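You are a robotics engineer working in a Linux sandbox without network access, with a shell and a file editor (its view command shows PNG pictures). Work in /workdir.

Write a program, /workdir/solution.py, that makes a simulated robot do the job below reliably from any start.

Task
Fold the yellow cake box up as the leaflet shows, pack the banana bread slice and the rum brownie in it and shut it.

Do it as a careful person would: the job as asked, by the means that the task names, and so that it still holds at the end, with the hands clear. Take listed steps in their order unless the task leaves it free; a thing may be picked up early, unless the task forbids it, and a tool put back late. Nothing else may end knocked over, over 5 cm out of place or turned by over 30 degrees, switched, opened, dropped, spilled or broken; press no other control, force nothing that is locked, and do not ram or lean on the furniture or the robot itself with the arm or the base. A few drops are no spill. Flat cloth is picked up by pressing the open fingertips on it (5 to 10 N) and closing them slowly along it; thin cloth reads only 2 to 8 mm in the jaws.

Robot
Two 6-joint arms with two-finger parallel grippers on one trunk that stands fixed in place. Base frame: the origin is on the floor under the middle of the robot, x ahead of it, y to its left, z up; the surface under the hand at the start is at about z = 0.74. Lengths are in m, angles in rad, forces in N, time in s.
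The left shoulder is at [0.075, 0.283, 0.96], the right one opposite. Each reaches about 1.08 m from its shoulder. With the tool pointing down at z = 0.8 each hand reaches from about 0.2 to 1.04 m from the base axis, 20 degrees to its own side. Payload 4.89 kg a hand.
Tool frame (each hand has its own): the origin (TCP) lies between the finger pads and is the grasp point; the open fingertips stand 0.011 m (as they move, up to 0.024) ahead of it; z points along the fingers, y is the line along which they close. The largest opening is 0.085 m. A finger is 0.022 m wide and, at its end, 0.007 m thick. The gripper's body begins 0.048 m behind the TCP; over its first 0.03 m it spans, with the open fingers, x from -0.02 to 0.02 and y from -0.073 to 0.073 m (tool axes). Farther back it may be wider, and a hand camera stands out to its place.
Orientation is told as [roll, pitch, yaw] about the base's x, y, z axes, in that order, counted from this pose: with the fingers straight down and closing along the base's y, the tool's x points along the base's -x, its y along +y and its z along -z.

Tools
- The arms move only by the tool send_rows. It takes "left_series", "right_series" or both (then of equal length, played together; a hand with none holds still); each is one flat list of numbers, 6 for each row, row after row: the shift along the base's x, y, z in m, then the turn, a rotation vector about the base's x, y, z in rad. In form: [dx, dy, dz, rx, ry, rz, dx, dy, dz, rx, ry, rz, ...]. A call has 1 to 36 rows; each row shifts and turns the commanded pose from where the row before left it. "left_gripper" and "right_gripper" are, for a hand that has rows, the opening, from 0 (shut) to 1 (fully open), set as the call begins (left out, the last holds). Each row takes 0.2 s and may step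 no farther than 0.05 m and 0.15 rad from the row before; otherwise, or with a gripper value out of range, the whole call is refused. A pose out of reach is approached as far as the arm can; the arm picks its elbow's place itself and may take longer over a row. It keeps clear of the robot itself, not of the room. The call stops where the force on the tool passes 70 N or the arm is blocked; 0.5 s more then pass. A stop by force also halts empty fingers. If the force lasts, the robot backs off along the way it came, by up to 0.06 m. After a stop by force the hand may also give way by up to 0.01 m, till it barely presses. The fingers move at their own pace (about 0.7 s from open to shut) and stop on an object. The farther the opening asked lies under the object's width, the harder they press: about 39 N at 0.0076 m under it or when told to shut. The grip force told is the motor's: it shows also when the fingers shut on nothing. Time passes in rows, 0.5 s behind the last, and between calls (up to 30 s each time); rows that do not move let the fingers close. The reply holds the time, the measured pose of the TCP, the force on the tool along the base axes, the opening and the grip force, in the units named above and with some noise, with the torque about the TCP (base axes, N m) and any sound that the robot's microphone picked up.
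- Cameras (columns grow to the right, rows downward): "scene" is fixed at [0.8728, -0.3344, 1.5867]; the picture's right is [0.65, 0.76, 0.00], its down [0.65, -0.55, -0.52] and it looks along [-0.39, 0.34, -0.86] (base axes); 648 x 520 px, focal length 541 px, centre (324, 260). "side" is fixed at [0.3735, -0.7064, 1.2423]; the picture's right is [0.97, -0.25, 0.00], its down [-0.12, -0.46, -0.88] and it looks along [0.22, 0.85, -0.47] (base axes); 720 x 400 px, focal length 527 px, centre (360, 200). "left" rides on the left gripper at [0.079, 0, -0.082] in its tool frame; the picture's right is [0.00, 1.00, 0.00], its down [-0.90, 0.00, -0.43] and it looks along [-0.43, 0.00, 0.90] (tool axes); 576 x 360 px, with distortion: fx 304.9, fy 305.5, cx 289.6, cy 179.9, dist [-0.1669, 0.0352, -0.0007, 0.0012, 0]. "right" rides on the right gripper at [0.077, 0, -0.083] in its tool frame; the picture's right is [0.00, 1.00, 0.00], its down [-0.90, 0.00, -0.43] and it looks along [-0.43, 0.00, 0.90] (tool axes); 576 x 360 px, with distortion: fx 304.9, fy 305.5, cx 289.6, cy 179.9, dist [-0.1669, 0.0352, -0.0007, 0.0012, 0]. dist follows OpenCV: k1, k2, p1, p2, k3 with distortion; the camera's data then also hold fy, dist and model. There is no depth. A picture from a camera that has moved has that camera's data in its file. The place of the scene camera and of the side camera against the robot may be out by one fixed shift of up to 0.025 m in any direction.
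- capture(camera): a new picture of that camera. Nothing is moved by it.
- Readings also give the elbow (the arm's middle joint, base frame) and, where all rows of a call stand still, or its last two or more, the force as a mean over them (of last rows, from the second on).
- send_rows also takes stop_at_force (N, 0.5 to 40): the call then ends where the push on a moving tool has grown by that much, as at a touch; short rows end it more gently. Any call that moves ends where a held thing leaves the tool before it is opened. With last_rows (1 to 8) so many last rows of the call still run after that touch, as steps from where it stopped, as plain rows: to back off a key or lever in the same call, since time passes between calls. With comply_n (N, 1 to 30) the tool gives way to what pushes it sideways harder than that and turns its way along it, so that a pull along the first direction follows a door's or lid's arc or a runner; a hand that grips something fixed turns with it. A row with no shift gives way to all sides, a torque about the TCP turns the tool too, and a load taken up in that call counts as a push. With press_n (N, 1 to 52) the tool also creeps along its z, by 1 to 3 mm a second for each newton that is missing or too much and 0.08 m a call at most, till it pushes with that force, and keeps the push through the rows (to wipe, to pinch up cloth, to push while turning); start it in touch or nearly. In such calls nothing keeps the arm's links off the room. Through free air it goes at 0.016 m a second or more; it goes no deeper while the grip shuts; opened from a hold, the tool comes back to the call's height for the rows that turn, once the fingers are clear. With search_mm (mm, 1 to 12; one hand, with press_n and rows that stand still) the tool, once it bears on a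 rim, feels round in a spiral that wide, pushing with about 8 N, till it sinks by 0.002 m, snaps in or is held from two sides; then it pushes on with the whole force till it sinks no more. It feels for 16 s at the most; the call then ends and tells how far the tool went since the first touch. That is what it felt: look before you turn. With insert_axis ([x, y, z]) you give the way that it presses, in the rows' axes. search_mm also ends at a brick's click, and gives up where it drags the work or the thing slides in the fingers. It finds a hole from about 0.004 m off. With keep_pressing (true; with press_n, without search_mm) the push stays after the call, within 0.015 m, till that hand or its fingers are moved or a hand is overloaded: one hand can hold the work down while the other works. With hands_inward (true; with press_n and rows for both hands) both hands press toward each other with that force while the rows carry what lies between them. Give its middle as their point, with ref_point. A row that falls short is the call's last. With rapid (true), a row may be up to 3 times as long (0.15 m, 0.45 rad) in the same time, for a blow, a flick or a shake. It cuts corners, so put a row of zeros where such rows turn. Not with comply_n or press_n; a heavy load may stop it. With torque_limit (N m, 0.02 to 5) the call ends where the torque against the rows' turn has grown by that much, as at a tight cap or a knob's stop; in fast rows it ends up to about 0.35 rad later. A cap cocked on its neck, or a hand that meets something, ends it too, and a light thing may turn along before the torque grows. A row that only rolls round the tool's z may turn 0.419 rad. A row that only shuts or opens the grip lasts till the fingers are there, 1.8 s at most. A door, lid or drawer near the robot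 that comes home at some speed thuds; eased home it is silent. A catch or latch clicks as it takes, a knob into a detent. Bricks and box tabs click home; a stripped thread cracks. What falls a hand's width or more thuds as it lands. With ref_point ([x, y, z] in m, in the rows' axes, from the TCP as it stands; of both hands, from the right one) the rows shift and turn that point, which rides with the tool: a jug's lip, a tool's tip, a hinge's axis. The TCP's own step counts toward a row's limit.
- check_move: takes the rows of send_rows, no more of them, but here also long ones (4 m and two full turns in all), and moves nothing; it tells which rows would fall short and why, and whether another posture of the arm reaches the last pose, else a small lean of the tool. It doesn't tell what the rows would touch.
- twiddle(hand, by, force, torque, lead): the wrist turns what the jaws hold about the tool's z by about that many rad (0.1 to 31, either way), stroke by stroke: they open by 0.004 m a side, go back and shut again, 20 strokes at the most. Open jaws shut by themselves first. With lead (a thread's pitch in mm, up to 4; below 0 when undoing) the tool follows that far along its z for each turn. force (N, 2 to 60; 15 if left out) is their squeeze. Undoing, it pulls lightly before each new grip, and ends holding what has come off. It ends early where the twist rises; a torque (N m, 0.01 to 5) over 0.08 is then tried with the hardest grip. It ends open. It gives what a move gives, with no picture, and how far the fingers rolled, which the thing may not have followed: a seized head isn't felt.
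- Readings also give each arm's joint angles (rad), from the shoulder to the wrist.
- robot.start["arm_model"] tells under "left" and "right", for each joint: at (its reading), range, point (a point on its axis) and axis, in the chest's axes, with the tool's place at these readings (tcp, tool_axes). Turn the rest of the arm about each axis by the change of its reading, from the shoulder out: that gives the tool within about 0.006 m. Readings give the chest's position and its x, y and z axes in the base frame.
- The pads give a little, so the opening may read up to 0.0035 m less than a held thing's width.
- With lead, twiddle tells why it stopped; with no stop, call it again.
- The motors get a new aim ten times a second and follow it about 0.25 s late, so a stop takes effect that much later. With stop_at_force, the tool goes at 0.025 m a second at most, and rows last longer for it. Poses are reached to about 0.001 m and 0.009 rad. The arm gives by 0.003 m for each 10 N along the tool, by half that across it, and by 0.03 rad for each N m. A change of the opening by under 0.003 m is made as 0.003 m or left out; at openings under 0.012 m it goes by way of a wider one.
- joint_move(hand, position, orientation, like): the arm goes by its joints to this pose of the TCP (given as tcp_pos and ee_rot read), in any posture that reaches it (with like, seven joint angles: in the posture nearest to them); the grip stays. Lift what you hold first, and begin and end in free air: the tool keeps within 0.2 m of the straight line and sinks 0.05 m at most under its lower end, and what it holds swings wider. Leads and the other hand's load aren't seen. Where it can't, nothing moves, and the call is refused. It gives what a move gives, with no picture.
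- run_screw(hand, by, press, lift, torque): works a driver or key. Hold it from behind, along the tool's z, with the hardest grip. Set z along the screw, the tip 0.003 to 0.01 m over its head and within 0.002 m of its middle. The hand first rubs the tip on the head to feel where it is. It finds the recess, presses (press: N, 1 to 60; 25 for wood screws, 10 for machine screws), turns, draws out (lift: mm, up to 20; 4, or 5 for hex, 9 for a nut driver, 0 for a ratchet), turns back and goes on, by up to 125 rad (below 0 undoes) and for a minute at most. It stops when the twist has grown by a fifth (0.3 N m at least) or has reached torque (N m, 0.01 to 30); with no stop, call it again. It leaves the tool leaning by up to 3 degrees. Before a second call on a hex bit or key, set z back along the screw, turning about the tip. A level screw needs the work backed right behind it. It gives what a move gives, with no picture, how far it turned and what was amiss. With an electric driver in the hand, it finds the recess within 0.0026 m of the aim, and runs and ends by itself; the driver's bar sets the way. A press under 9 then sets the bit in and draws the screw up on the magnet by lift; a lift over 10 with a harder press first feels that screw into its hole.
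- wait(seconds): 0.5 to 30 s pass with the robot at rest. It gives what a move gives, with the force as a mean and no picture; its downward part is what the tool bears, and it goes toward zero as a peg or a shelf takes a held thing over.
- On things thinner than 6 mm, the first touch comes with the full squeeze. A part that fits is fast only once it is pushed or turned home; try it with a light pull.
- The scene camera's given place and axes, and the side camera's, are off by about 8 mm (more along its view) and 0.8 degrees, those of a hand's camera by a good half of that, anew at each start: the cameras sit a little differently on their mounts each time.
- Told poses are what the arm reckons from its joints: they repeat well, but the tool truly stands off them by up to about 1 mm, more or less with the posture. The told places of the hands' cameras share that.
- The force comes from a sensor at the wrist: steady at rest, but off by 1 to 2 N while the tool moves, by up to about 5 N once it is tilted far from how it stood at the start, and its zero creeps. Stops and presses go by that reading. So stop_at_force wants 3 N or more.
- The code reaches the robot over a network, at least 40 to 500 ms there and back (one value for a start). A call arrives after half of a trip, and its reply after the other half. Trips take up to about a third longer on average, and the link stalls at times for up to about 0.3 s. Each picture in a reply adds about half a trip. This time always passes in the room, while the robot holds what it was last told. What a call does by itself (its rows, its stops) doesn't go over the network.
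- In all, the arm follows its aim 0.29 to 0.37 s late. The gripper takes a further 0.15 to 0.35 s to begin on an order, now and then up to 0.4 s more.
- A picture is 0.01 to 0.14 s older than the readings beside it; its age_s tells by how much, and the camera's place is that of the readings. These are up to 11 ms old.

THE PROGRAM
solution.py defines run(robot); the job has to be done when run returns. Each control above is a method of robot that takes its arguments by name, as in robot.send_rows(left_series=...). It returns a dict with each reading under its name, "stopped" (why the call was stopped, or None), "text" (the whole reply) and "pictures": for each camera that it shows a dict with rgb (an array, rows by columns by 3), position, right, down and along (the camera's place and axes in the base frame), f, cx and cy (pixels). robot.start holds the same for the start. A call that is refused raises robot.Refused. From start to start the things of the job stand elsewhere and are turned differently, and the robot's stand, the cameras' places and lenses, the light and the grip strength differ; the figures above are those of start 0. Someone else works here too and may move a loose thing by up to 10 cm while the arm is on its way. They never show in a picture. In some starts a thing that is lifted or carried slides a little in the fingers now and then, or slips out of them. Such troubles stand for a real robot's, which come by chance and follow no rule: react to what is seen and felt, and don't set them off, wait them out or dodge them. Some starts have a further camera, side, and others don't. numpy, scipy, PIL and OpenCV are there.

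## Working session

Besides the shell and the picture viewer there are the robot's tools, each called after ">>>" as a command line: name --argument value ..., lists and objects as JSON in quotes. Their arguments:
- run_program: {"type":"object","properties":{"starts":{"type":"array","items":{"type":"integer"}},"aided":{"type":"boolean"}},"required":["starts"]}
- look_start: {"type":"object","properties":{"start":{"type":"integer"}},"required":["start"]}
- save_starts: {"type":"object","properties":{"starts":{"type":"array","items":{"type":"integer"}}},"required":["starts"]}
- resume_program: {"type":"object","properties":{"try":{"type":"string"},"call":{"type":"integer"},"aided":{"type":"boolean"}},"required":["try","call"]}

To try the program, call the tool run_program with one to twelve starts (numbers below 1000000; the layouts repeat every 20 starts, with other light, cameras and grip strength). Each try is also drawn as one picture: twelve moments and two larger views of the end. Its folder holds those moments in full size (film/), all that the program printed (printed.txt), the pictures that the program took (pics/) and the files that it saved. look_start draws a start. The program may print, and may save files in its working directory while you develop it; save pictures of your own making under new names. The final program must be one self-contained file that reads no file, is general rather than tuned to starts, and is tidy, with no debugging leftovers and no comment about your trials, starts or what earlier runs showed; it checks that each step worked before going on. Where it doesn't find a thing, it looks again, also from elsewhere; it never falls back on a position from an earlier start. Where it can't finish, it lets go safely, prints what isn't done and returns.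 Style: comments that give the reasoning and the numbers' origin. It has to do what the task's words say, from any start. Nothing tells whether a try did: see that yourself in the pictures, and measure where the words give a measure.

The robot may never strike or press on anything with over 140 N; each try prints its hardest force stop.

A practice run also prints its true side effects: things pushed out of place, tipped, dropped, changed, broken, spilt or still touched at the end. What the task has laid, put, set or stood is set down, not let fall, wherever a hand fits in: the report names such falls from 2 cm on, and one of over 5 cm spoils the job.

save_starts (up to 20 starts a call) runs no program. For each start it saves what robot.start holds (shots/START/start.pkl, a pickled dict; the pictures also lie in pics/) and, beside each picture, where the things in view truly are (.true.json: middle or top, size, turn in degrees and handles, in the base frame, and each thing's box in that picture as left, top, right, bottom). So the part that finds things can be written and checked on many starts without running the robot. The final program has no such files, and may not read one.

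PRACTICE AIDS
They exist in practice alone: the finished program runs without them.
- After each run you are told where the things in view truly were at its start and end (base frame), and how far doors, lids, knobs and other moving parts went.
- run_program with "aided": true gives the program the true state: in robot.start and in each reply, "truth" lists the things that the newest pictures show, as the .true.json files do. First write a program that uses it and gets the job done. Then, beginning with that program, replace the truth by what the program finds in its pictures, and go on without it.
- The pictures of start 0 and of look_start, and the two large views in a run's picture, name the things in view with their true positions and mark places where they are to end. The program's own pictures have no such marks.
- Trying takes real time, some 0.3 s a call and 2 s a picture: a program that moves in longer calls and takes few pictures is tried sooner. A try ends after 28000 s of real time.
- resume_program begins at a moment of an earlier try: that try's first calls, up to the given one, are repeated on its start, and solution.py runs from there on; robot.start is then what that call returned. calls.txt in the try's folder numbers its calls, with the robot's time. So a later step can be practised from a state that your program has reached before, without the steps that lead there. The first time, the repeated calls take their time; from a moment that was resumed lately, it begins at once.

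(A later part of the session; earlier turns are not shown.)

```bash
cd /workdir && cat src/f_shapes.py; sed -n 1,330p src/g_job.py
```

```text
# ---------------------------------------------------------------- how the fingers meet the card

def leaning_tip(point, heading, lean):
    """The shut fingers press on the point, while the wrist leans out of the other hand's way."""
    return tool_at(point, facing(heading, lean), CAMERA_EDGE)


class Scoop:
    """Poses that get under the edge of a panel that lies flat on the table, and fold it up.

    The open fingers stand side by side on the table along the edge. One is pushed against the
    edge and raises it by friction; the other slips into the gap and carries the panel round.
    The camera looks at the panel, or stands over it where the hand points away from the robot.
    """

    GAP = 6.0  # twice the card's thickness

    def __init__(self, crease, heading, length, opening, lead=1):
        self.crease, self.heading, self.length = vec(*crease, 0), heading, length
        self.opening, self.lead = opening, lead
        self.half_span = opening / 2 + 3.3
        self.bite = 3.2  # the arm and the holding hand give this much under a push of 10 N
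        self.roll = np.degrees(np.arcsin(self.GAP / 2 / self.half_span))

    def pose(self, out, z, lean, roll, yaw, finger):
        """The first (+1) or second (-1) finger's inner edge is that far out from the crease, at
        height z; roll lifts the first finger and yaw puts it ahead."""
        side = finger * self.lead * self.half_span
        axes = rz(self.heading) @ ry(lean) @ rx(self.lead * roll) @ rz(self.lead * yaw) @ facing(0)
        pose = tool_at(self.crease + rz(self.heading) @ (out, side, z), axes, (-11, -side, tip_ahead(self.opening)))
        return Pose(pose.at, axes @ rz(180)) if self.heading == 0 else pose

    def beside(self, gap, z=-0.5):
        """The first finger, that far outside the edge."""
        return self.pose(self.length + gap, z, -5, -1, 7, 1)

    def slip_under(self):
        out = self.length - self.bite - 0.4
        poses = [self.pose(out, (self.GAP + 0.2) * k - 0.5, -5, (self.roll + 1) * k - 1, 7, 1) for k in np.linspace(0.2, 1, 5)]
        poses += [self.pose(out, self.GAP - 0.3, -5 * k, self.roll, 7 * k, 1) for k in (0.66, 0.33, 0)]
        return poses + [self.pose(out, -0.3, 0, self.roll, -6 * k, -1) for k in (0.33, 0.66, 1)]

    def at(self, angle, most_lean=20):
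        """The pose that holds the panel at this angle: first its edge rides on the leaning finger,
        later the fingertip pushes its face."""
        c, s = cos_sin(angle)
        rise = self.length * s - (self.GAP - 1)
        lean = min(most_lean, np.degrees(np.arcsin(np.clip(rise / 26, 0, 1)))) * np.interp(angle, (80, 110), (1, 0.4))
        overlap = np.interp(angle + most_lean, (62, 88), (self.GAP - 1, 11))
        reach = self.length - np.interp(angle + lean, (45, 65), (self.bite, 0))
        out, z = vec(reach * c + 1.5 * s, 1.5 + reach * s - 1.5 * c) - overlap * vec(*cos_sin(max(90 - lean, angle)))
        return self.pose(out, max(z, -0.3), lean, self.roll * np.interp(rise, (2, 14), (1, 0)),
                         np.interp(rise, (14, 26), (-6, 0)), -1)

    def arc(self, end, most_lean=20):
        """From the gap up to the end angle; the edge rises slowly while it can still slip off."""
        angles = [np.degrees(np.arcsin((self.GAP - 1) / self.length))]
        while angles[-1] < end:
            angles.append(min(end, angles[-1] + np.degrees(np.interp(angles[-1], (20, 50), (2, 4.5)) / self.length)))
        return [self.at(angle, most_lean) for angle in angles[1:]]

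    def back(self, start, end, most_lean=20):
        return [self.at(angle, most_lean) for angle in np.linspace(start, end, 9)[1:]]


def behind_ear(hand, end, angle):
    """The shut fingers behind an ear (end = -1 front, +1 back) that is folded by this angle."""
    c, s = cos_sin(angle)
    return tool_at((end * (68.2 + 34 * c + 14 * s), SIGN[hand] * (88 - 34 * s + 14 * c), 14), facing(90 * SIGN[hand]), TIP)


def across(point, lean, opening, finger=0, y=-5):
    """Jaws that close along the box's x, leaning toward the robot. The point (x, z) is that of the
    near fingertip (+1), the far one (-1) or the middle between them."""
    return tool_at((point[0], y, point[1]), ry(-lean) @ facing(-90), (0, finger * opening / 2, tip_ahead(opening)))


def on_panel(name, x, **angles):
    """The point (x, z) of a panel's outer face that lay at x on the flat blank."""
    return folded(name, (x, 0, 0), angles)[::2]


def fork(front, inner, clear=0, opening=5):
    """The jaws astride the inner wall, 8 mm beyond its crease; inner counts from the flat."""
    point = on_panel('inner', -131.8 - clear, front=front, inner=inner - front) + 1.5 * vec(*cos_sin(90 - inner))
    return across(point, 90 - inner, opening)


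def behind_lid(back, lid, flap=0, lean=5, x=238.6, y=-30):
    """The shut fingers, leaning away from the robot, behind the lid near its end. While the lid or
    its flap lean farther than they do, the lid's end or the flap's rides on them instead."""
    up, out = vec(*cos_sin(90 - lean)), vec(*cos_sin(-lean))
    if back + lid >= 90 - lean:
        point = on_panel('lid', x, back=back, lid=lid)
    else:
        end = on_panel('lid', 249.6, back=back, lid=lid)
        point = end - 11 * up + max((on_panel('flap', 286.5, back=back, lid=lid, flap=flap) - end) @ out, 0) * out
    return tool_at((point[0], y, point[1]), facing(180, -lean), CAMERA_EDGE)


CAGE = 56  # the opening that takes the corner between lid and flap
CAGE_Y = -22


def over_lid(back, lid, x=237.6):
    """The far one of the open fingers does as behind_lid; the near one stands before the flap."""
    if back + lid >= 80:
        point = on_panel('lid', x, back=back, lid=lid)
    else:
        point = on_panel('lid', 249.6, back=back, lid=lid) - 12 * vec(*cos_sin(80))
    return across(point, -10, CAGE, -1, CAGE_Y)


GENTLE = 46.5  # both cakes are 50 mm wide; this holds them with 1 to 2 N


def around(hand, spot, z):
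    """Jaws across the cake that lies at spot, the fingertips at z once they hold it. Of the two ways
    round, the one with the camera toward the robot's side is the easier on the wrist."""
    easy = 135 * SIGN[hand]
    heading = (spot[2] - easy + 90) % 180 - 90 + easy
    return tool_at((*spot[:2], TABLE + z), facing(heading), (0, 0, tip_ahead(GENTLE)))
# ---------------------------------------------------------------- the job

# The fingers need 31 mm of bare table outside an edge that they scoop. Nearer than x = 415 the
# wrist meets the trunk while it rolls the front wall; beyond 520 the flap is out of reach.
ROOM = {hand: Need((380, 640), ((-38, 163 * s), (38, 163 * s))) for hand, s in SIGN.items()}
ROOM['front'] = Need((415, 640), ((-182, -28), (-182, 28)))
ROOM['flap'] = Need((370, 520), ((317, -58), (317, 0)))
ROOM.update({hand + ' wing': Need((370, 560), ((165, 151 * s), (225, 151 * s))) for hand, s in SIGN.items()})


class Job:
    def __init__(self, robot):
        self.arms = Arms(robot)
        self.mounts = {hand: np.zeros(6) for hand in HANDS}
        self.place = vec(480, 0, 0)  # only where the search looks first
        self.angles = {}  # the panels that are folded, and by how much
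        self.clearance = None
        self.views = []  # the newest pictures of the whole box

    # ---- moving and looking, in the box frame

    def go(self, hand, *poses, grip=None, **options):
        self.arms.move({hand: [pose.placed(self.place) for pose in poses]},
                       None if grip is None else {hand: grip}, **options)

    def force(self, hand):
        return self.arms.force(hand) @ rz(self.place[2])

    def picture(self, hand):
        return View(self.arms.robot.capture(camera=hand)['pictures'][hand], self.mounts[hand])

    def view_from(self, hand, eye, heading, lean):
        self.go(hand, tool_at(eye, facing(heading, lean), CAMERA), grip=OPEN, rest=1)
        return self.picture(hand)

    def stand_back(self, y=260):
        """Both hands high up beside the box, their cameras looking in."""
        self.arms.lift(HANDS, 130)
        level = vec(*self.place[:2], np.clip(self.place[2], -15, 15))
        self.arms.move({hand: [tool_at((30, y * s, 390), facing(90 * s), CAMERA).placed(level)]
                        for hand, s in SIGN.items()}, dict.fromkeys(HANDS, OPEN), rest=1)

    def steady_panels(self):
        """The panels whose place follows from the box's alone."""
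        flat = [name for name in PANELS if name != 'floor' and not folded(name, outline(name, 0), self.angles)[:, 2].any()]
        return flat + (['rim', 'left side', 'right side'] if 'inner' in self.angles else [])

    def locate(self):
        """Find the box anew, wherever it has got to."""
        for y in (260, 200, 340):
            self.stand_back(y)
            views = [self.picture(hand) for hand in HANDS]
            place, share = fit_box(views, self.place, self.angles, self.steady_panels())
            if share < 0.6:
                place = search_box(views, self.place, self.angles, np.arange(-75.0, 76, 3))
                place, share = fit_box(views, place, self.angles, self.steady_panels(), (14, 8, 4))
            if share > (0.25 if self.clearance is None else 0.5):
                self.place, self.views = place, views
                return
        raise Failed('the box is not to be seen')

    def recognise(self, states):
        """Take on the one of these sets of angles that suits the newest pictures of the whole box."""
        self.angles.update(min(states, key=lambda state: sum(
            mismatch(view, self.place, {**self.angles, **state}) for view in self.views)))

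    def measure(self, name, most=120):
        """A panel's angle, good to about 10 degrees."""
        self.recognise([{name: angle} for angle in range(1, most, 4)])
        return self.angles[name]

    def ensure(self, what, action, done):
        """Do a step, and look whether it is done. Each step may be begun anew from wherever it broke off."""
        for _ in range(4):
            try:
                action()
            except Failed as failure:
                print(f'{what}: {failure}')
            self.locate()
            if done():
                return
            print(f'{what}: not yet done')
        raise Failed(what)

    def survey(self):
        """Map the table, and set the cameras' mounts right: views of the same edges from three
        sides tell a camera's error from the box's place."""
        self.locate()
        views = self.views
        for hand, s in SIGN.items():
            self.go(OTHER[hand], tool_at((0, -430 * s, 400), facing(-90 * s), CAMERA))
            views += [self.view_from(hand, (40, 190 * s, 300), 90 * s, 12),
                      self.view_from(hand, (-70, 30 * s, 330), 180, 0),
                      self.view_from(hand, (60, -90 * s, 340), -100 * s, -5)]
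            self.go(hand, *(tool_at((0, 260 * s, 400), facing(heading), CAMERA) for heading in (180, 90 * s)))
        self.place, share = fit_box(views, self.place, self.angles, self.steady_panels(), (14, 8, 4, 3),
                                    list(self.mounts.values()))
        if share < 0.6:
            raise Failed('the pictures of the box do not agree')
        self.clearance = clearance_map(views, self.place, self.angles)

    def look_again(self, hand, names=None, angles=None):
        """Measure the box from the working hand's side, now that the other hand holds it."""
        view = self.view_from(hand, (40, 190 * SIGN[hand], 300), 90 * SIGN[hand], 12)
        place, share = fit_box([view], self.place, angles or self.angles, names or self.steady_panels())
        if share < 0.45:
            raise Failed('the box is not where it was')
        self.place = place

    def hold(self, hand, pose, force=25):
        """25 N keep the box from sliding under the other hand's 10 N."""
        self.go(hand, pose.up(110), pose.up(10), grip=0)
        self.go(hand, pose.up(-1), step=4)
        self.arms.press(hand, force)

    # ---- making room

    def make_room(self, *needs):
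        """Slide the box until the first of these needs is met."""
        needs = [ROOM[name] for name in needs]
        footprint = np.concatenate([folded(name, rim_samples(name, 14)[0], self.angles) for name in PANELS])
        footprint = footprint[(footprint[:, 2] < 12) | (footprint[:, 0] > 80), :2]
        for _ in range(4):
            now = needs[0].shortfall(self.clearance, self.place, footprint, 1)[0]
            if now == 0:
                return
            goal = choose_place(self.clearance, self.place, footprint, needs)
            if needs[0].shortfall(self.clearance, goal, footprint, 1)[0] > now - 1:
                return
            self.slide(goal)
            self.locate()

    def slide(self, goal):
        """Drag the box under both hands' fingertips. A panel rubs on the table at its corners, so
        only fingers near opposite corners of the blank have the leverage to turn it."""
        far = 'left' if self.place[2] + goal[2] > 0 else 'right'
        s = SIGN[far]
        near_spot = (-25, -45 * s, CARD) if self.angles else (-58, -70 * s, CARD)
        fingers = {far: leaning_tip((232, 55 * s, CARD), 90 * s, 0 if self.place[0] > 540 else 8),
                   OTHER[far]: leaning_tip(near_spot, -90 * s, 8)}
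        start = self.place
        # The fingers' give swallows the first 3 mm.
        goal = goal + np.append(3 * (goal - start)[:2] / max(np.linalg.norm((goal - start)[:2]), 3), 0)
        self.arms.move({hand: [pose.up(z).placed(start) for z in (110, 8)] for hand, pose in fingers.items()},
                       dict.fromkeys(HANDS, 0))
        self.arms.move({hand: [pose.up(-5.5).placed(start)] for hand, pose in fingers.items()}, step=3, rest=2)
        self.arms.move({hand: [pose.up(-5.5).placed(start + k * (goal - start)) for k in (0.25, 0.5, 0.75, 1)]
                        for hand, pose in fingers.items()}, step=6, rest=1)
        self.place = goal

    # ---- folding

    def get_under(self, hand, scoop):
        self.go(hand, scoop.beside(4, 110), scoop.beside(4, 8), grip=scoop.opening, rest=2)
        free = self.force(hand)
        self.go(hand, scoop.beside(4, -2), step=3, rest=3)
        if (self.force(hand) - free)[2] > 13:
            raise Failed('the finger came down on something other than the table')
        touch = scoop.beside(4, 0)
        scoop.crease[2] = np.clip(self.arms.pose(hand).at[2] - TABLE - touch.at[2], -2, 1.5)
        outward = rz(scoop.heading)[:, 0]
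        self.go(hand, *(scoop.beside(gap) for gap in (2, 0, -1.5, -scoop.bite)), rest=3)
        for _ in range(3):
            push = (self.force(hand) - free) @ outward
            if 7 < push < 14:
                break
            scoop.length -= np.clip((10 - push) / 3.5, -2, 2)
            self.go(hand, scoop.beside(-scoop.bite), rest=3)
        self.go(hand, *scoop.slip_under(), rest=1)

    def fold_side(self, hand):
        s = SIGN[hand]
        self.make_room(hand, OTHER[hand], 'front')
        self.hold(OTHER[hand], leaning_tip((0, -15 * s, CARD), -90 * s, 20))
        self.look_again(hand)
        scoop = Scoop((0, 86.5 * s), 90 * s, 45.3, 50, -s)
        self.get_under(hand, scoop)
        # A crease keeps half of its fold at once, and 0.59 of it when it is held for a while.
        self.go(hand, *scoop.arc(145), rest=1)
        self.arms.wait(12)
        self.go(hand, *scoop.back(145, 60))
        self.angles[hand + ' side'] = 82

    def fold_ears(self, hand):
        self.hold(OTHER[hand], leaning_tip((0, -25 * SIGN[hand], CARD), -90 * SIGN[hand], 22))
        self.look_again(hand)
        # The front ear must lie close to the front wall, or the inner wall sweeps it into the box.
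        for end, name, angle, seconds, kept in ((-1, 'front', 155, 0, 80), (1, 'back', 160, 12, 93)):
            start = behind_ear(hand, end, -28)
            self.go(hand, start.up(70), start, grip=0, step=25)
            self.go(hand, *(behind_ear(hand, end, a) for a in np.linspace(-28, angle, 20)[1:]), rest=2)
            if seconds:
                self.arms.wait(seconds)
            self.go(hand, *(behind_ear(hand, end, a) for a in np.linspace(angle, 55, 6)[1:]),
                    behind_ear(hand, end, 55).up(70), step=25)
            self.angles[f'{hand} {name} ear'] = kept

    def raise_front(self):
        self.make_room('front')
        self.hold('left', leaning_tip((30, 12, CARD), 90, 25))
        self.look_again('right')
        scoop = Scoop((-71.5, 0), 180, 95.3, 30)
        self.get_under('right', scoop)
        self.go('right', *scoop.arc(95), rest=1)
        self.go('right', *scoop.back(95, 36), scoop.at(36).shift(-20, 0, 0), scoop.at(36).shift(-20, 0, 80))
        self.angles['front'] = 46

    def roll_front(self):
        """Roll the inner wall over the ears until its tabs click into the floor's slots."""
        self.hold('left', leaning_tip((30, 12, CARD), 90, 25))
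        self.look_again('right')
        # Pushed as a whole, the roll would give at the rim's first crease and drag the ears in. So
        # the second crease is bent first, between the jaws; a crease that was bent once stays softer.
        self.go('right', fork(46, 48, 65).up(50), fork(46, 48, 65), grip=50)
        self.go('right', fork(46, 48), step=15, rest=1)
        self.go('right', fork(46, 48), grip=5, rest=5)
        bends = vec((46, 48), (30, 85), (18, 105), (14, 115), (14, 122))
        self.go('right', *(fork(*b) for b in np.concatenate(np.linspace(bends[:-1], bends[1:], 5, axis=1)[:, 1:])), rest=10)
        self.go('right', *(fork(*b) for b in np.linspace((14, 122), (42, 92), 7)[1:]), rest=1)
        self.go('right', fork(42, 92), grip=45, rest=4)
        self.go('right', fork(42, 92, 55))

        def push(front, rim, inner, lean):
            return across(on_panel('inner', -157.3, front=front, rim=rim, inner=inner), lean, 45, -1)

        self.go('right', push(30, 0, 45, 42).up(40), push(30, 0, 45, 42))
        for bend in ((45, 0, 50, 42), (58, 2, 56, 42), (70, 4, 62, 42), (80, 6, 68, 40), (88, 8, 72, 35), (89, 12, 88, 22),
                     (89, 25, 90, 8), (89, 33, 90, 3), (89, 42, 90, 0), (89, 50, 90, 0), (89, 60, 90, 0)):
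            self.go('right', push(*bend), step=5, swing=4, rest=2)
        for opening, x, z in ((30, -58, 20), (20, -63, 16), (14, -66, 14)):
            self.go('right', across((x, z), 0, opening), grip=opening, step=3, rest=4)
        # The pinch leaves the roll a little high; pressed down, its tabs find the slots.
        self.arms.lift(['left'], 100)
        self.arms.clicks = 0
        rim = leaning_tip((-68, 62, 54), 90, 38)
        self.go('left', rim.up(30), rim.up(6))
        self.go('left', rim.up(-2), step=3, rest=1)
        self.arms.press('left', 40)
        self.go('right', across((-68.2, 14), 0, 10), grip=0, rest=4)
        self.go('right', across((-68, 14), 0, 25), grip=25, rest=4)
        self.angles.update({name: 90 for name in PANELS if name in self.angles or name in ('rim', 'inner')})

    def hold_rim(self):
        """Raising the lid tips the tray, so it is held at its far end, and harder."""
        self.hold('left', tool_at((-73, 20, 48.2), rx(-18) @ facing(180, 16), (-6, 4, 24)), 40)

    def hold_lid(self, hand, x, y):
        """Press the lid down to the table; the tray rocks up meanwhile."""
        def on_lid(angle):
            return leaning_tip(folded('lid', (x, y, CARD), {'back': angle}), 90 * SIGN[hand], 20)

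        self.go(hand, on_lid(40).up(70), on_lid(40), grip=0)
        self.go(hand, *(on_lid(angle) for angle in (30, 20, 10, 5)), step=8)
        self.go(hand, on_lid(0).up(-1), step=4)
        self.arms.press(hand, 25)

    def look_at_lid(self, hand):
        flat = [name for name in ('lid', 'flap', 'left wing', 'right wing') if name == 'lid' or name not in self.angles]
        self.look_again(hand, flat, {**self.angles, 'back': 0, 'lid': 0})

    def fold_back(self):
        """Fold the back wall up, then lay the lid down again: its wings and flap are folded on the table."""
        self.make_room('flap', 'right wing', 'left wing')
        self.hold_rim()
        self.look_again('right')
        scoop = Scoop((71.7, -30), 0, 214.8, 30)
        self.get_under('right', scoop)
        self.go('right', *scoop.arc(108, 5)[::2], rest=1)
        self.go('right', *scoop.back(108, 45, 5), scoop.at(45, 5).shift(15, 0, 0), scoop.at(45, 5).shift(15, 0, 110))

        def before_lid(back):
            return tool_at(folded('lid', (142, -30, CARD), {'back': back}), facing(180, 10), FAR_EDGE)

        self.go('right', before_lid(66).up(200), before_lid(66), grip=0)
        self.go('right', *(before_lid(back) for back in np.linspace(66, 0, 12)), step=8, rest=20)
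        self.go('right', *(before_lid(back) for back in (15, 30, 45)))
        self.angles.update(back=6, lid=7)

    def fold_flap(self):
        self.make_room('flap', 'right wing', 'left wing')
        self.hold_lid('left', 180, 40)
        self.look_at_lid('right')
        scoop = Scoop((249.6, -30), 0, 36.9, 30)
        self.get_under('right', scoop)
        # Only just folded: the flap's spring is what later holds the lid shut.
        self.go('right', *scoop.arc(97, 3), rest=1)
        self.go('right', *scoop.back(97, 35, 3))
        self.angles['flap'] = 49

    def fold_wing(self, hand):
        s = SIGN[hand]
        self.make_room(hand + ' wing', OTHER[hand] + ' wing', 'flap')
        self.hold_lid(OTHER[hand], 185, -30 * s)
        self.look_at_lid(hand)
        scoop = Scoop((195, 82 * s), 90 * s, 37.3, 30, -s)
        self.get_under(hand, scoop)
        # Kept at a little over 90 degrees, a wing finds its way inside the tray's side by itself.
        self.go(hand, *scoop.arc(166), rest=1)
        self.arms.wait(12)
        self.go(hand, *scoop.back(166, 70))
        self.angles[hand + ' wing'] = 96

    def raise_lid(self):
        self.hold_rim()
        self.look_again('right')
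        path = [behind_lid(back, 7 + back / 20, 49) for back in np.linspace(0, 90, 19)]
        self.go('right', path[0].shift(12, 0, 130), path[0].shift(12, 0, 0), grip=0)
        self.go('right', *path, behind_lid(90, 30), behind_lid(90, 50, x=227), step=20, rest=25)
        self.go('right', *(behind_lid(back, 0.4 * back, 49) for back in np.linspace(90, 40, 6)),
                behind_lid(40, 16, 49).shift(15, 0, 60))
        self.angles.update(back=47, lid=25)

    def shut_lid(self):
        self.hold('left', tool_at((-69, 78, 48), ry(-25) @ facing(90, 20), (11, 3, 24)))
        self.look_again('right')
        start = over_lid(45, 25).shift(15, 0, 0)
        self.go('right', start.up(70), start, grip=CAGE)
        self.go('right', *(over_lid(back, 0.42 * back + 6) for back in np.linspace(45, 90, 8)))
        self.go('right', over_lid(90, 48), over_lid(90, 56, 234.6), step=10)
        for x, z, lean in CAGE_PATH:
            self.go('right', across((x, z), lean, CAGE, 1, CAGE_Y), step=4, swing=3, rest=2)
        self.arms.lift(['right'], 110)
        self.go('right', behind_lid(86, 68, 90, 0, 216.6, -25), grip=0, rest=3)
        for lid in (80, 86, 90, 92):
            self.go('right', behind_lid(88, lid, 90, 0, 216.6, -25), step=3, rest=2)
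        self.angles.update(back=88, lid=92, flap=88)

    def is_shut(self):
        """The lid either springs back, or it stays where its flap holds it."""
        self.recognise([dict(back=back, lid=lid, flap=50) for back in range(40, 90, 8) for lid in range(20, 80, 10)]
```

```bash
cd /workdir && sed -n 330,430p src/g_job.py; cat dev/tail.py build.sh; ls dev runs
```

```text
        self.recognise([dict(back=back, lid=lid, flap=50) for back in range(40, 90, 8) for lid in range(20, 80, 10)]
                       + [dict(back=87, lid=lid, flap=88) for lid in range(72, 94, 3)])
        return self.angles['lid'] > 88

    # ---- packing

    def look_down_on(self, hand, cake, point, ground):
        """Measure a cake near this point of the box frame. From straight above, its own sides don't
        hide its outline."""
        self.go(OTHER[hand], tool_at((30, -400 * SIGN[hand], 390), facing(-90 * SIGN[hand]), CAMERA))
        self.go(hand, tool_at((*point[:2], 330), facing(90 * SIGN[hand], -15), CAMERA))
        view = self.view_from(hand, (*point[:2], 230), 90 * SIGN[hand], -15)
        return cake.find(view, on_table(self.place, point), 55, ground + cake.size[2])

    def find_cake(self, cake):
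        """Look beside the box, then over it and farther afield. Returns the nearer hand and the cake's place."""
        for x, y in ((20, 380), (-20, 160), (190, 330), (-100, 400)):
            for hand in (cake.hand, OTHER[cake.hand]):
                s = SIGN[hand]
                view = self.view_from(hand, (x, y * s, 330), 90 * s, -5)
                spot = cake.find(view, on_table(self.place, (x, (y - 120) * s, 0)), 260, BOARD + cake.size[2])
                if spot is not None and 250 < spot[0] < 820 and spot[1] * s > -150:
                    spot = self.look_down_on(hand, cake, in_frame(self.place, (*spot[:2], TABLE)), BOARD)
                    if spot is not None:
                        return hand, spot
                    self.arms.lift([hand], 220)
                self.go(hand, tool_at((30, 400 * s, 390), facing(90 * s), CAMERA))
        raise Failed(f'the {cake.name} is not to be seen')

    def pack(self, cake):
        hand, spot = self.find_cake(cake)
        self.arms.move({hand: [around(hand, spot, 120), around(hand, spot, 35)]}, {hand: 64}, rest=1)
        self.picture(hand)
        # The fingertips feel whether the cake lies on its board or lower, and then keep 3 mm clear of that.
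        free = self.arms.force(hand)
        self.arms.move({hand: [around(hand, spot, 10), around(hand, spot, 1.7)]}, step=4, rest=3)
        height = BOARD + 3 if (self.arms.force(hand) - free)[2] > 3.5 else CARD + 2.5
        self.arms.move({hand: [around(hand, spot, height)]}, step=4, rest=2)
        self.arms.move({hand: [around(hand, spot, height)]}, {hand: GENTLE}, rest=5)
        taken = self.picture(hand)
        seat = tool_at((1.5, cake.seat, CARD + 2.5), facing(180 if cake is BREAD else 90 * SIGN[hand]),
                       (0, 0, tip_ahead(GENTLE))).placed(self.place)
        # Carried just high enough to clear the tray's walls, 48 mm.
        for pose, step in ((around(hand, spot, 58), 10), (seat.up(53), 20)):
            self.arms.move({hand: [pose]}, step=step, rest=1)
            if not still_held(taken, self.picture(hand)):
                raise Failed(f'the {cake.name} has slipped out')
        self.arms.move({hand: [seat.up(10)]}, step=10)
        self.arms.move({hand: [seat]}, step=3, rest=1)
        self.arms.move({hand: [seat]}, {hand: 56}, rest=4)
        self.arms.move({hand: [seat.up(70)]}, step=12)

    def packed(self, cake):
        """Whether the cake lies on the box's floor, clear of where the flap and the wings come down."""
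        spot = self.look_down_on(cake.hand, cake, (0, cake.seat, 0), CARD)
        if spot is None:
            return False
        corners = in_frame(self.place, on_table(spot, vec((1, 1, 0), (1, -1, 0), (-1, 1, 0), (-1, -1, 0)) * cake.size / 2))
        return np.all(np.abs(corners[:, :2] - (1.5, 0)) < (54, 74))


CAGE_PATH = ((-73, 113, -9), (-69.3, 100, -2.5), (-65.5, 83, 5), (-57, 69, 9), (-57.4, 59.4, 12), (-58, 57, 10), (-59, 57, 6),
             (-60, 57, 2), (-67, 58, 2))


def steps(job):
    """The leaflet's steps: their names, how they are done and how they are checked."""
    for hand in ('right', 'left'):
        yield f'fold the {hand} side', partial(job.fold_side, hand), lambda: job.measure(hand + ' side') > 68
    for hand in HANDS:
        yield (f'fold the {hand} ears', partial(job.fold_ears, hand),
               lambda: min(job.measure(f'{hand} {end} ear') for end in ('front', 'back')) > 60)
    yield 'raise the front wall', job.raise_front, lambda: job.measure('front') > 34
    yield 'roll the front wall', job.roll_front, lambda: job.arms.clicks >= 2
    yield 'fold the back wall', job.fold_back, lambda: job.measure('back', 60) < 30
    yield 'fold the flap', job.fold_flap, lambda: job.measure('flap') > 30
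    for hand in ('right', 'left'):
        yield f'fold the {hand} wing', partial(job.fold_wing, hand), lambda: job.measure(hand + ' wing') > 80
    yield 'raise the lid', job.raise_lid, lambda: job.measure('back', 80) > 34
    for cake in (BREAD, BROWNIE):
        yield f'pack the {cake.name}', partial(job.pack, cake), partial(job.packed, cake)
    yield 'shut the lid', job.shut_lid, job.is_shut


def run(robot):
    job = Job(robot)
    try:
        job.survey()
        for step in steps(job):
            job.ensure(*step)
    except Failed as failure:
        print('Not done:', failure)
        job.arms.lift(HANDS, 150)


# ================================================================ DEV ONLY
import sys, pickle, traceback
np.set_printoptions(precision=1, suppress=True, linewidth=200)
_run, _Job = run, Job
class Job(_Job):
    def __init__(self, robot):
        _Job.__init__(self, robot); Spy.job = self
    def recognise(self, states):
        _Job.recognise(self, states); print('MEASURE', {k: self.angles[k] for k in states[0]}, file=self.arms.robot.log)
class Spy:
    job = None
    def __init__(s, robot):
        s.r = robot; s.start = robot.start; s.Refused = robot.Refused; s.n = 0; s.log = open('log.txt', 'w'); s.seen = {}; s.T = {}; s.stage = None; s.take(robot.start)
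    def take(s, reply):
        out = []
        for t in reply.get('truth', []):
            s.T[t['name']] = t
            if 'now' in t:
                k = ''.join(w[0] for w in t['name'].split()[3:]).upper() + ('d' if t['name'].endswith(' lid') else '')
                if abs(t['now'] - s.seen.get(k, 0)) > 0.9: out.append(k + f"={t['now']:.0f}"); s.seen[k] = t['now']
        b = [t for t in reply.get('truth', []) if t['name'] == 'yellow cake box']
        if b and s.job:
            b = b[0]; p = s.job.place; q = (vec(*b['centre']) * 1000 - (p[0], p[1], 741.5)) @ rz(p[2]); ya = (b['yaw'] + 90 - p[2] + 180) % 360 - 180
            if np.abs(q).max() > 1.6 or abs(ya) > 1 or b['tilt']: out.append(f"box={q.round(0)},{ya:.0f},{b['tilt']}")
        return ' '.join(sorted(out))
    def where(s):
        fr = [f for f in traceback.extract_stack() if f.name not in ('go', 'move', 'send', 'call', 'where', 'wait', 'picture', '<listcomp>', '<module>') and f.filename == run.__code__.co_filename]
        return '/'.join(f.name for f in fr if f.name not in ('run', '_run', 'ensure', '<lambda>')) + f':{fr[-1].lineno}'
    def __getattr__(s, name):
        def call(**kw):
            r = getattr(s.r, name)(**kw); s.n += 1; w = s.where(); j = s.job
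            o = f'[{s.n}] {w}'
            if name == 'capture':
                if SAVE: pickle.dump(dict(pic={**r['pictures'][kw['camera']], 'rgb': cv2.imencode('.png', r['pictures'][kw['camera']]['rgb'])[1]}, hand=kw['camera'], truth=r.get('truth'), place=j.place, angles=dict(j.angles), mounts=j.mounts, where=w, seen=dict(s.seen)), open(f'p{s.n:03d}.pkl', 'wb'))
                o += f' CAP {kw["camera"]} place={j.place}'
            for h in HANDS:
                if h + '_series' in kw:
                    R = Rotation.from_euler('xyz', r[h + '_ee_rot']).as_matrix() @ facing(180)
                    tip = (vec(*r[h + '_tcp_pos']) * 1000 + R[:, 2] * tip_ahead(r[h + '_opening'] * 1000) - (*j.place[:2], TABLE)) @ rz(j.place[2])
                    F = vec(*r.get(h + '_mean force', r[h + '_ft_force'])) @ rz(j.place[2])
                    o += f" {h[0]}({tip[0]:.0f} {tip[1]:.0f} {tip[2]:.1f}) F({F[0]:.0f} {F[1]:.0f} {F[2]:.0f}) w{r[h + '_opening'] * 1000:.0f}/{r[h + '_grip_force']:.0f}"
            if r.get('stopped'): o += ' STOP ' + r['stopped'][:110]
            o += ''.join(' ' + l[:80] for l in r.get('text', '').splitlines() if 'heard' in l)
            if name == 'send_rows': s.text = r['text']
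            print(o, '|', s.take(r), file=s.log, flush=True)
            return r
        return call
SAVE = True
def run(robot):
    spy = Spy(robot)
    try: _run(spy)
    finally:
        print(spy.n, 'calls', ' '.join(f'{k}={v:.0f}' for k, v in sorted(spy.seen.items())))
#!/bin/bash
# build.sh dev|final [extra dev file]
cd /workdir
python3 - "$@" <<'PY'
import sys,glob
s='\n\n'.join(open(f).read().rstrip()+'\n' for f in sorted(glob.glob('src/*.py')))
if sys.argv[1]=='dev':
    s+=open('dev/tail.py').read()+''.join(open(f).read() for f in sys.argv[2:])
compile(s,'solution.py','exec'); open('solution.py','w').write(s); print(len(s.splitlines()),'lines')
PY
dev:
dry.py
e1.py
e10.py
e11.py
e12.py
e13.py
e14.py
e15.py
e16.py
e17.py
e18.py
e19.py
e2.py
e20.py
e21.py
e22.py
e23.py
e24.py
e25.py
e26.py
e27.py
e28.py
e29.py
e3.py
e30.py
e31.py
e4.py
e5.py
e6.py
e7.py
e8.py
e9.py
ik.py
layouts.pkl
ld.py
lib0.py
lib1.py
lib2.py
mkresume.py
resume.py
show.py
t_ang.py
t_cake.py
t_cake2.py
t_cake3.py
t_cake4.py
t_cal.py
t_dry.py
t_dry2.py
t_feat.py
t_look.py
t_map.py
t_res.py
tail.py

runs:
002_start1
003_start0
004_start0
005_start0
006_start0
007_start0
008_start7
009_start7
010_start7
011_start7
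012_start7
013_start7
014_start7
015_start7
016_start7
017_start7
018_start7
019_start7
020_start7
021_start7
022_start7
023_start7
024_start7
025_start7
026_start7
027_start7
028_start7
029_start7
030_start7
031_start7
032_start7
033_start7
034_start7
035_start7
036_start7
037_start7
038_start7
039_start7
040_start7
041_start7
042_start7
043_start7
044_start7
045_start7
046_start1
046_start13
046_start16
046_start18
047_start7
048_start7
049_start13
050_start16
051_start7
052_start7
053_start7
054_start7
055_start7
056_start0
056_start1
056_start2
056_start3
057_start4
057_start5
057_start6
057_start8
```

```bash
cd /workdir && cat dev/t_cake4.py dev/ld.py dev/show.py dev/mkresume.py lg.sh
```

```text
exec(open('/workdir/dev/ld.py').read())
src=open('/workdir/src/d_u_cakes.py').read().replace("        return found\n","        return found, best\n").replace("best, found = self.least, None","best, found = 0.01, None").replace("seen & (yellow < 0.75)","seen")
exec(src)
def feats(c,v,s,top):
    x,y=np.mgrid[-c.size[0]/2+6:c.size[0]/2-5.9,-c.size[1]/2+6:c.size[1]/2-5.9]
    P=on_table(s,np.dstack([x,y,x*0+top])); col=v.flatten(v.rgb,P)[0]; g=cv2.GaussianBlur(np.log(col[...,:2].mean(2)+25),(0,0),1.1)
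    a,b,m=(cv2.Sobel(g,-1,i,j,ksize=3)/4 for i,j in((2,0),(0,2),(1,1)))
    l=((a+b)*(1 if c is BREAD else -1)/2-np.sqrt(((a-b)/2)**2+m*m))[2:-2,2:-2]
    ye=v.flatten(v.yellow,P)[0]; mc=np.median(col,(0,1))
    return np.percentile(l,99)*1000, np.median(ye)*100, np.log((mc[0]+10)/(mc[1]+10))*100, np.std(cv2.GaussianBlur(g,(0,0),3))*100
R={}
for f in sorted(sum((glob.glob(f'runs/{r}*/p*.pkl') for r in sys.argv[1].split(',')),[])):
    d=pickle.load(open(f,'rb'))
    if not re.search('packed|look_down|find_cake',d['where']): continue
    d=load(f); far='find_cake/view' in d['where']; v=d['view']
    for c in (BREAD,BROWNIE):
        t=[t for t in d['truth'] if t['name']==c.name]; p=vec(*t[0]['centre'])*1000 if t else vec(9e3,0,9e3)
        near=v.eye()-(0,120*SIGN[d['hand']]*far,0); reach=260 if far else 50; top=p[2]-740+c.size[2]/2 if t else 27
        s,b=c.find(v,near,reach,top)
        if s is None or b<c.least: continue
        R.setdefault((c.name[:3],'far' if far else 'close','hit' if np.linalg.norm(s[:2]-p[:2])<12 else 'false'),[]).append((b*100,*feats(c,v,s,top)))
print('score speck yellow red std')
for k in sorted(R): print(k,len(R[k]),np.min(R[k],0),np.max(R[k],0))
import sys,pickle,time,glob,os
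exec(''.join(open(f).read()+'\n' for f in sorted(glob.glob('/workdir/src/*.py'))))
np.set_printoptions(precision=1,suppress=True,linewidth=170)
NM={'front wall':'front','wall top':'rim','inner wall':'inner','back wall':'back','lid flap':'flap','left lid wing':'left wing','right lid wing':'right wing'}
KEY={'FW':'front','WT':'rim','IW':'inner','BW':'back','Ld':'lid','LF':'flap','LLW':'left wing','RLW':'right wing','LS':'left side','RS':'right side','LFE':'left front ear','RFE':'right front ear','LBE':'left back ear','RBE':'right back ear'}
def load(f):
    d=pickle.load(open(f,'rb')); d['pic']['rgb']=cv2.imdecode(d['pic']['rgb'],1); d['view']=View(d['pic'],d['mounts'].get(d['hand'],np.zeros(6)))
    d['true_angles']={KEY[k]:v for k,v in d['seen'].items()}; d['true']=None
    A=[];Q=[]
    for t in d['truth'] or []:
        n=t['name'][16:]; n=NM.get(n,n)
        if 'now' in t and n in PANELS: d['true_angles'][n]=t['now']
        if t['name']=='yellow cake box': d['true']=vec(t['centre'][0]*1000,t['centre'][1]*1000,t['yaw']+90); A.append((0,0)); Q.append(d['true'][:2])
    loc={'right side':(0,-86.5),'left side':(0,86.5),'back wall':(71.6,0),'front wall':(-71.5,0)}
    for t in d['truth'] or []:
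        n=t['name'][16:]
        if n in loc: A.append(loc[n]); Q.append(vec(*t['pivot'][:2])*1000)
        if n in ('lid','lid flap') and abs(t['centre'][2]-0.7415)<0.0011 and abs(t['now'])<.6: A.append((183.4 if n=='lid' else 267.7,0)); Q.append(vec(*t['centre'][:2])*1000)
    if len(A)>3:
        za=np.array(A)@[1,1j]; zb=np.array(Q)@[1,1j]; a=np.angle(np.sum((zb-zb.mean())*np.conj(za-za.mean()))); t=zb.mean()-np.exp(1j*a)*za.mean(); d['true']=vec(t.real,t.imag,np.degrees(a))
    return d
def steady(angles):
    j=Job.__new__(Job); j.angles=angles; return j.steady_panels()
def draw(d,place,angles,names=(),reach=4,z=2):
    v=d['view']; im=cv2.resize(d['pic']['rgb'][:,:,::-1],None,fx=z,fy=z,interpolation=cv2.INTER_CUBIC)
    if names:
        P,px,n,_=card_edges(v,place,angles,names,reach); e=np.sum((px-v.project(on_table(place,P)))*n,1)
        for p,ee in zip(px,e): cv2.circle(im,tuple(np.round((p+.5)*z).astype(int)),2,(0,255,0) if abs(ee)<.7 else (0,0,255) if ee>0 else (255,0,0),-1)
    else:
        for f in list(faces(place,angles))[::2]: cv2.polylines(im,[np.round((v.project(f)+.5)*z).astype(np.int32)],True,(255,0,0),1)
    return im
exec(open('/workdir/dev/ld.py').read())
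# show.py out cols scale run n...
out,cols,sc,run_=sys.argv[1],int(sys.argv[2]),float(sys.argv[3]),sys.argv[4]
ims=[]
for n in sys.argv[5:]:
    d=pickle.load(open(glob.glob(f'/workdir/runs/{run_}*/p{int(n):03d}.pkl')[0],'rb'))
    im=cv2.resize(cv2.imdecode(d['pic']['rgb'],1)[:,:,::-1],(int(576*sc),int(360*sc))); im=np.ascontiguousarray(im); cv2.putText(im,n,(4,16),0,.6,(255,255,255),2); ims.append(im)
while len(ims)%cols: ims.append(ims[0]*0)
cv2.imwrite(out,np.vstack([np.hstack(ims[i:i+cols]) for i in range(0,len(ims),cols)]))
# mkresume.py run call first_step_index [last] -> dev/resume.py (state from the first pickle after the call)
exec(open('/workdir/dev/ld.py').read())
r,call,first=sys.argv[1],int(sys.argv[2]),int(sys.argv[3]); last=sys.argv[4] if len(sys.argv)>4 else 'None'
f=[f for f in sorted(glob.glob(f'/workdir/runs/{r}*/p*.pkl')) if int(f[-7:-4])>call][0]; d=load(f)
A={k:(round(v) if k in ('back','lid') else d['angles'].get(k,round(v))) for k,v in d['true_angles'].items() if k in d['angles'] or k in('lid',) and 'back' in d['angles']}
open('/workdir/dev/resume.py','w').write(f'''
def _run(robot):
    job = Job(robot); job.place = vec(*{d['place'].tolist()}); job.angles = {A}
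    job.mounts = {{h: vec(*m) for h, m in { {h:m.tolist() for h,m in d['mounts'].items()} }.items()}}
    job.clearance = np.full(CELLS.shape[:2], 100, np.float32); job.make_room = lambda *a: None
    try:
        job.locate()
        for i, step in enumerate(steps(job)):
            if {first} <= i <= ({last} or 99): job.ensure(*step)
    except Failed as failure:
        print('Not done:', failure)
        job.arms.lift(HANDS, 150)
''')
print(f,d['where'],A)
#!/bin/bash
# lg.sh run pattern : short log lines
grep -E "$2" /workdir/runs/$1*/log.txt | grep -vE "stand_back|view_from|locate|/hold:" | sed -E 's/make_room\///; s/STOP stopped in row ([0-9]+) \((left|right) hand\): the held thing[^|]*/HT\1 /; s/ \| *$//' | cut -c1-150
```

```bash
cd /workdir && for r in 057_start4 057_start5 057_start8; do echo $r; grep -E "CAP" runs/$r/log.txt | grep -E "pack|look_down|find_cake" | cut -c1-90 | tr '\n' ';' | sed 's/place=[^|]*|//g'; echo; done; ls shots | head -30; ls shots/0 shots/0/pics 2>/dev/null
```

```text
057_start4
[246] pack/find_cake/view_from:751 CAP left  ;[250] pack/find_cake/look_down_on/view_from:751 CAP left  ;[252] pack:1079 CAP left  ;[256] pack:1086 CAP left  ;[258] pack:1092 CAP left  ;[260] pack:1092 CAP left  ;[272] packed/look_down_on/view_from:751 CAP left  ;[274] pack/find_cake/view_from:751 CAP right  ;[278] pack/find_cake/look_down_on/view_from:751 CAP right  ;[280] pack:1079 CAP right  ;[284] pack:1086 CAP right  ;[286] pack:1092 CAP right  ;[288] pack:1092 CAP right  ;[300] packed/look_down_on/view_from:751 CAP right  ;
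057_start5
[239] pack/find_cake/view_from:751 CAP left  ;[243] pack/find_cake/look_down_on/view_from:751 CAP left  ;[245] pack:1079 CAP left  ;[249] pack:1086 CAP left  ;[251] pack:1092 CAP left  ;[253] pack:1092 CAP left  ;[266] packed/look_down_on/view_from:751 CAP left  ;[268] pack/find_cake/view_from:751 CAP right  ;[272] pack/find_cake/look_down_on/view_from:751 CAP right  ;[274] pack:1079 CAP right  ;[278] pack:1086 CAP right  ;[280] pack:1092 CAP right  ;[282] pack:1092 CAP right  ;[294] packed/look_down_on/view_from:751 CAP right  ;[296] pack/find_cake/view_from:751 CAP right  ;[300] pack/find_cake/look_down_on/view_from:751 CAP right  ;[304] pack/find_cake/view_from:751 CAP left  ;[307] pack/find_cake/view_from:751 CAP right  ;[311] pack/find_cake/look_down_on/view_from:751 CAP right  ;[313] pack:1079 CAP right  ;[317] pack:1086 CAP right  box=[ 1.  6. -0.],-1,0;[319] pack:1092 CAP right  box=[ 1.  6. -0.],-1,0;[327] packed/look_down_on/view_from:751 CAP right  ;[329] pack/find_cake/view_from:751 CAP right  ;[333] pack/find_cake/look_down_on/view_from:751 CAP right  ;[335] pack:1079 CAP right  ;[339] pack:1086 CAP right  ;[341] pack:1092 CAP right  ;[343] pack:1092 CAP right  ;[356] packed/look_down_on/view_from:751 CAP right  ;
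057_start8
[231] pack/find_cake/view_from:751 CAP left  ;[235] pack/find_cake/look_down_on/view_from:751 CAP left  ;[237] pack:1079 CAP left  ;[241] pack:1086 CAP left  ;[243] pack:1092 CAP left  ;[245] pack:1092 CAP left  ;[257] packed/look_down_on/view_from:751 CAP left  ;[259] pack/find_cake/view_from:751 CAP right  ;[263] pack/find_cake/look_down_on/view_from:751 CAP right  ;[265] pack:1079 CAP right  ;[269] pack:1086 CAP right  ;[271] pack:1092 CAP right  ;[273] pack:1092 CAP right  ;[285] packed/look_down_on/view_from:751 CAP right  box=[-1.  2.;[287] pack/find_cake/view_from:751 CAP right  box=[-1.  2. -0.];[291] pack/find_cake/look_down_on/view_from:751 CAP right  box=;[293] pack:1079 CAP right  box=[-1.  2. -0.],0,0;[297] pack:1086 CAP right  box=[-9. -1. -0.],-2,0;[299] pack:1092 CAP right  box=[-9. -1. -0.],-2,0;[307] packed/look_down_on/view_from:751 CAP right  box=[-1.  2.;[309] pack/find_cake/view_from:751 CAP right  box=[-1.  2. -0.];[313] pack/find_cake/look_down_on/view_from:751 CAP right  box=;[317] pack/find_cake/view_from:751 CAP left  box=[-1.  2. -0.],;[320] pack/find_cake/view_from:751 CAP right  box=[-1.  2. -0.];[324] pack/find_cake/look_down_on/view_from:751 CAP right  box=;[328] pack/find_cake/view_from:751 CAP left  box=[-1.  2. -0.],;[332] pack/find_cake/look_down_on/view_from:751 CAP left  box=[;[334] pack:1079 CAP left  box=[-1.  2. -0.],-0,0;[338] pack:1086 CAP left  box=[-1.  2. -0.],-0,0;[340] pack:1092 CAP left  box=[-1.  2. -0.],-0,0;[342] pack:1092 CAP left  box=[-1.  2. -0.],-0,0;[354] packed/look_down_on/view_from:751 CAP right  ;[356] pack/find_cake/view_from:751 CAP right  ;[360] pack/find_cake/look_down_on/view_from:751 CAP right  ;[362] pack:1079 CAP right  ;[366] pack:1086 CAP right  box=[ 2.  8. -1.],-1,0;[368] pack:1092 CAP right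  box=[ 2.  8. -1.],-1,0;[376] packed/look_down_on/view_from:751 CAP right  box=[-1.  2.;
0
1
10
11
12
13
14
15
16
17
18
19
2
3
4
5
6
7
8
9
shots/0:
pics
start.pkl

shots/0/pics:
000_left.json
000_left.png
000_left.true.json
000_right.json
000_right.png
000_right.true.json
000_scene.json
000_scene.png
000_scene.true.json
000_side.json
000_side.png
000_side.true.json
```

```bash
cd /workdir && python3 dev/show.py /tmp/a.png 3 1 057_start5 268 272 274 278 282 294 && python3 dev/show.py /tmp/b.png 3 1 057_start8 231 235 237 257 265 285
```

```text
(no output)
```

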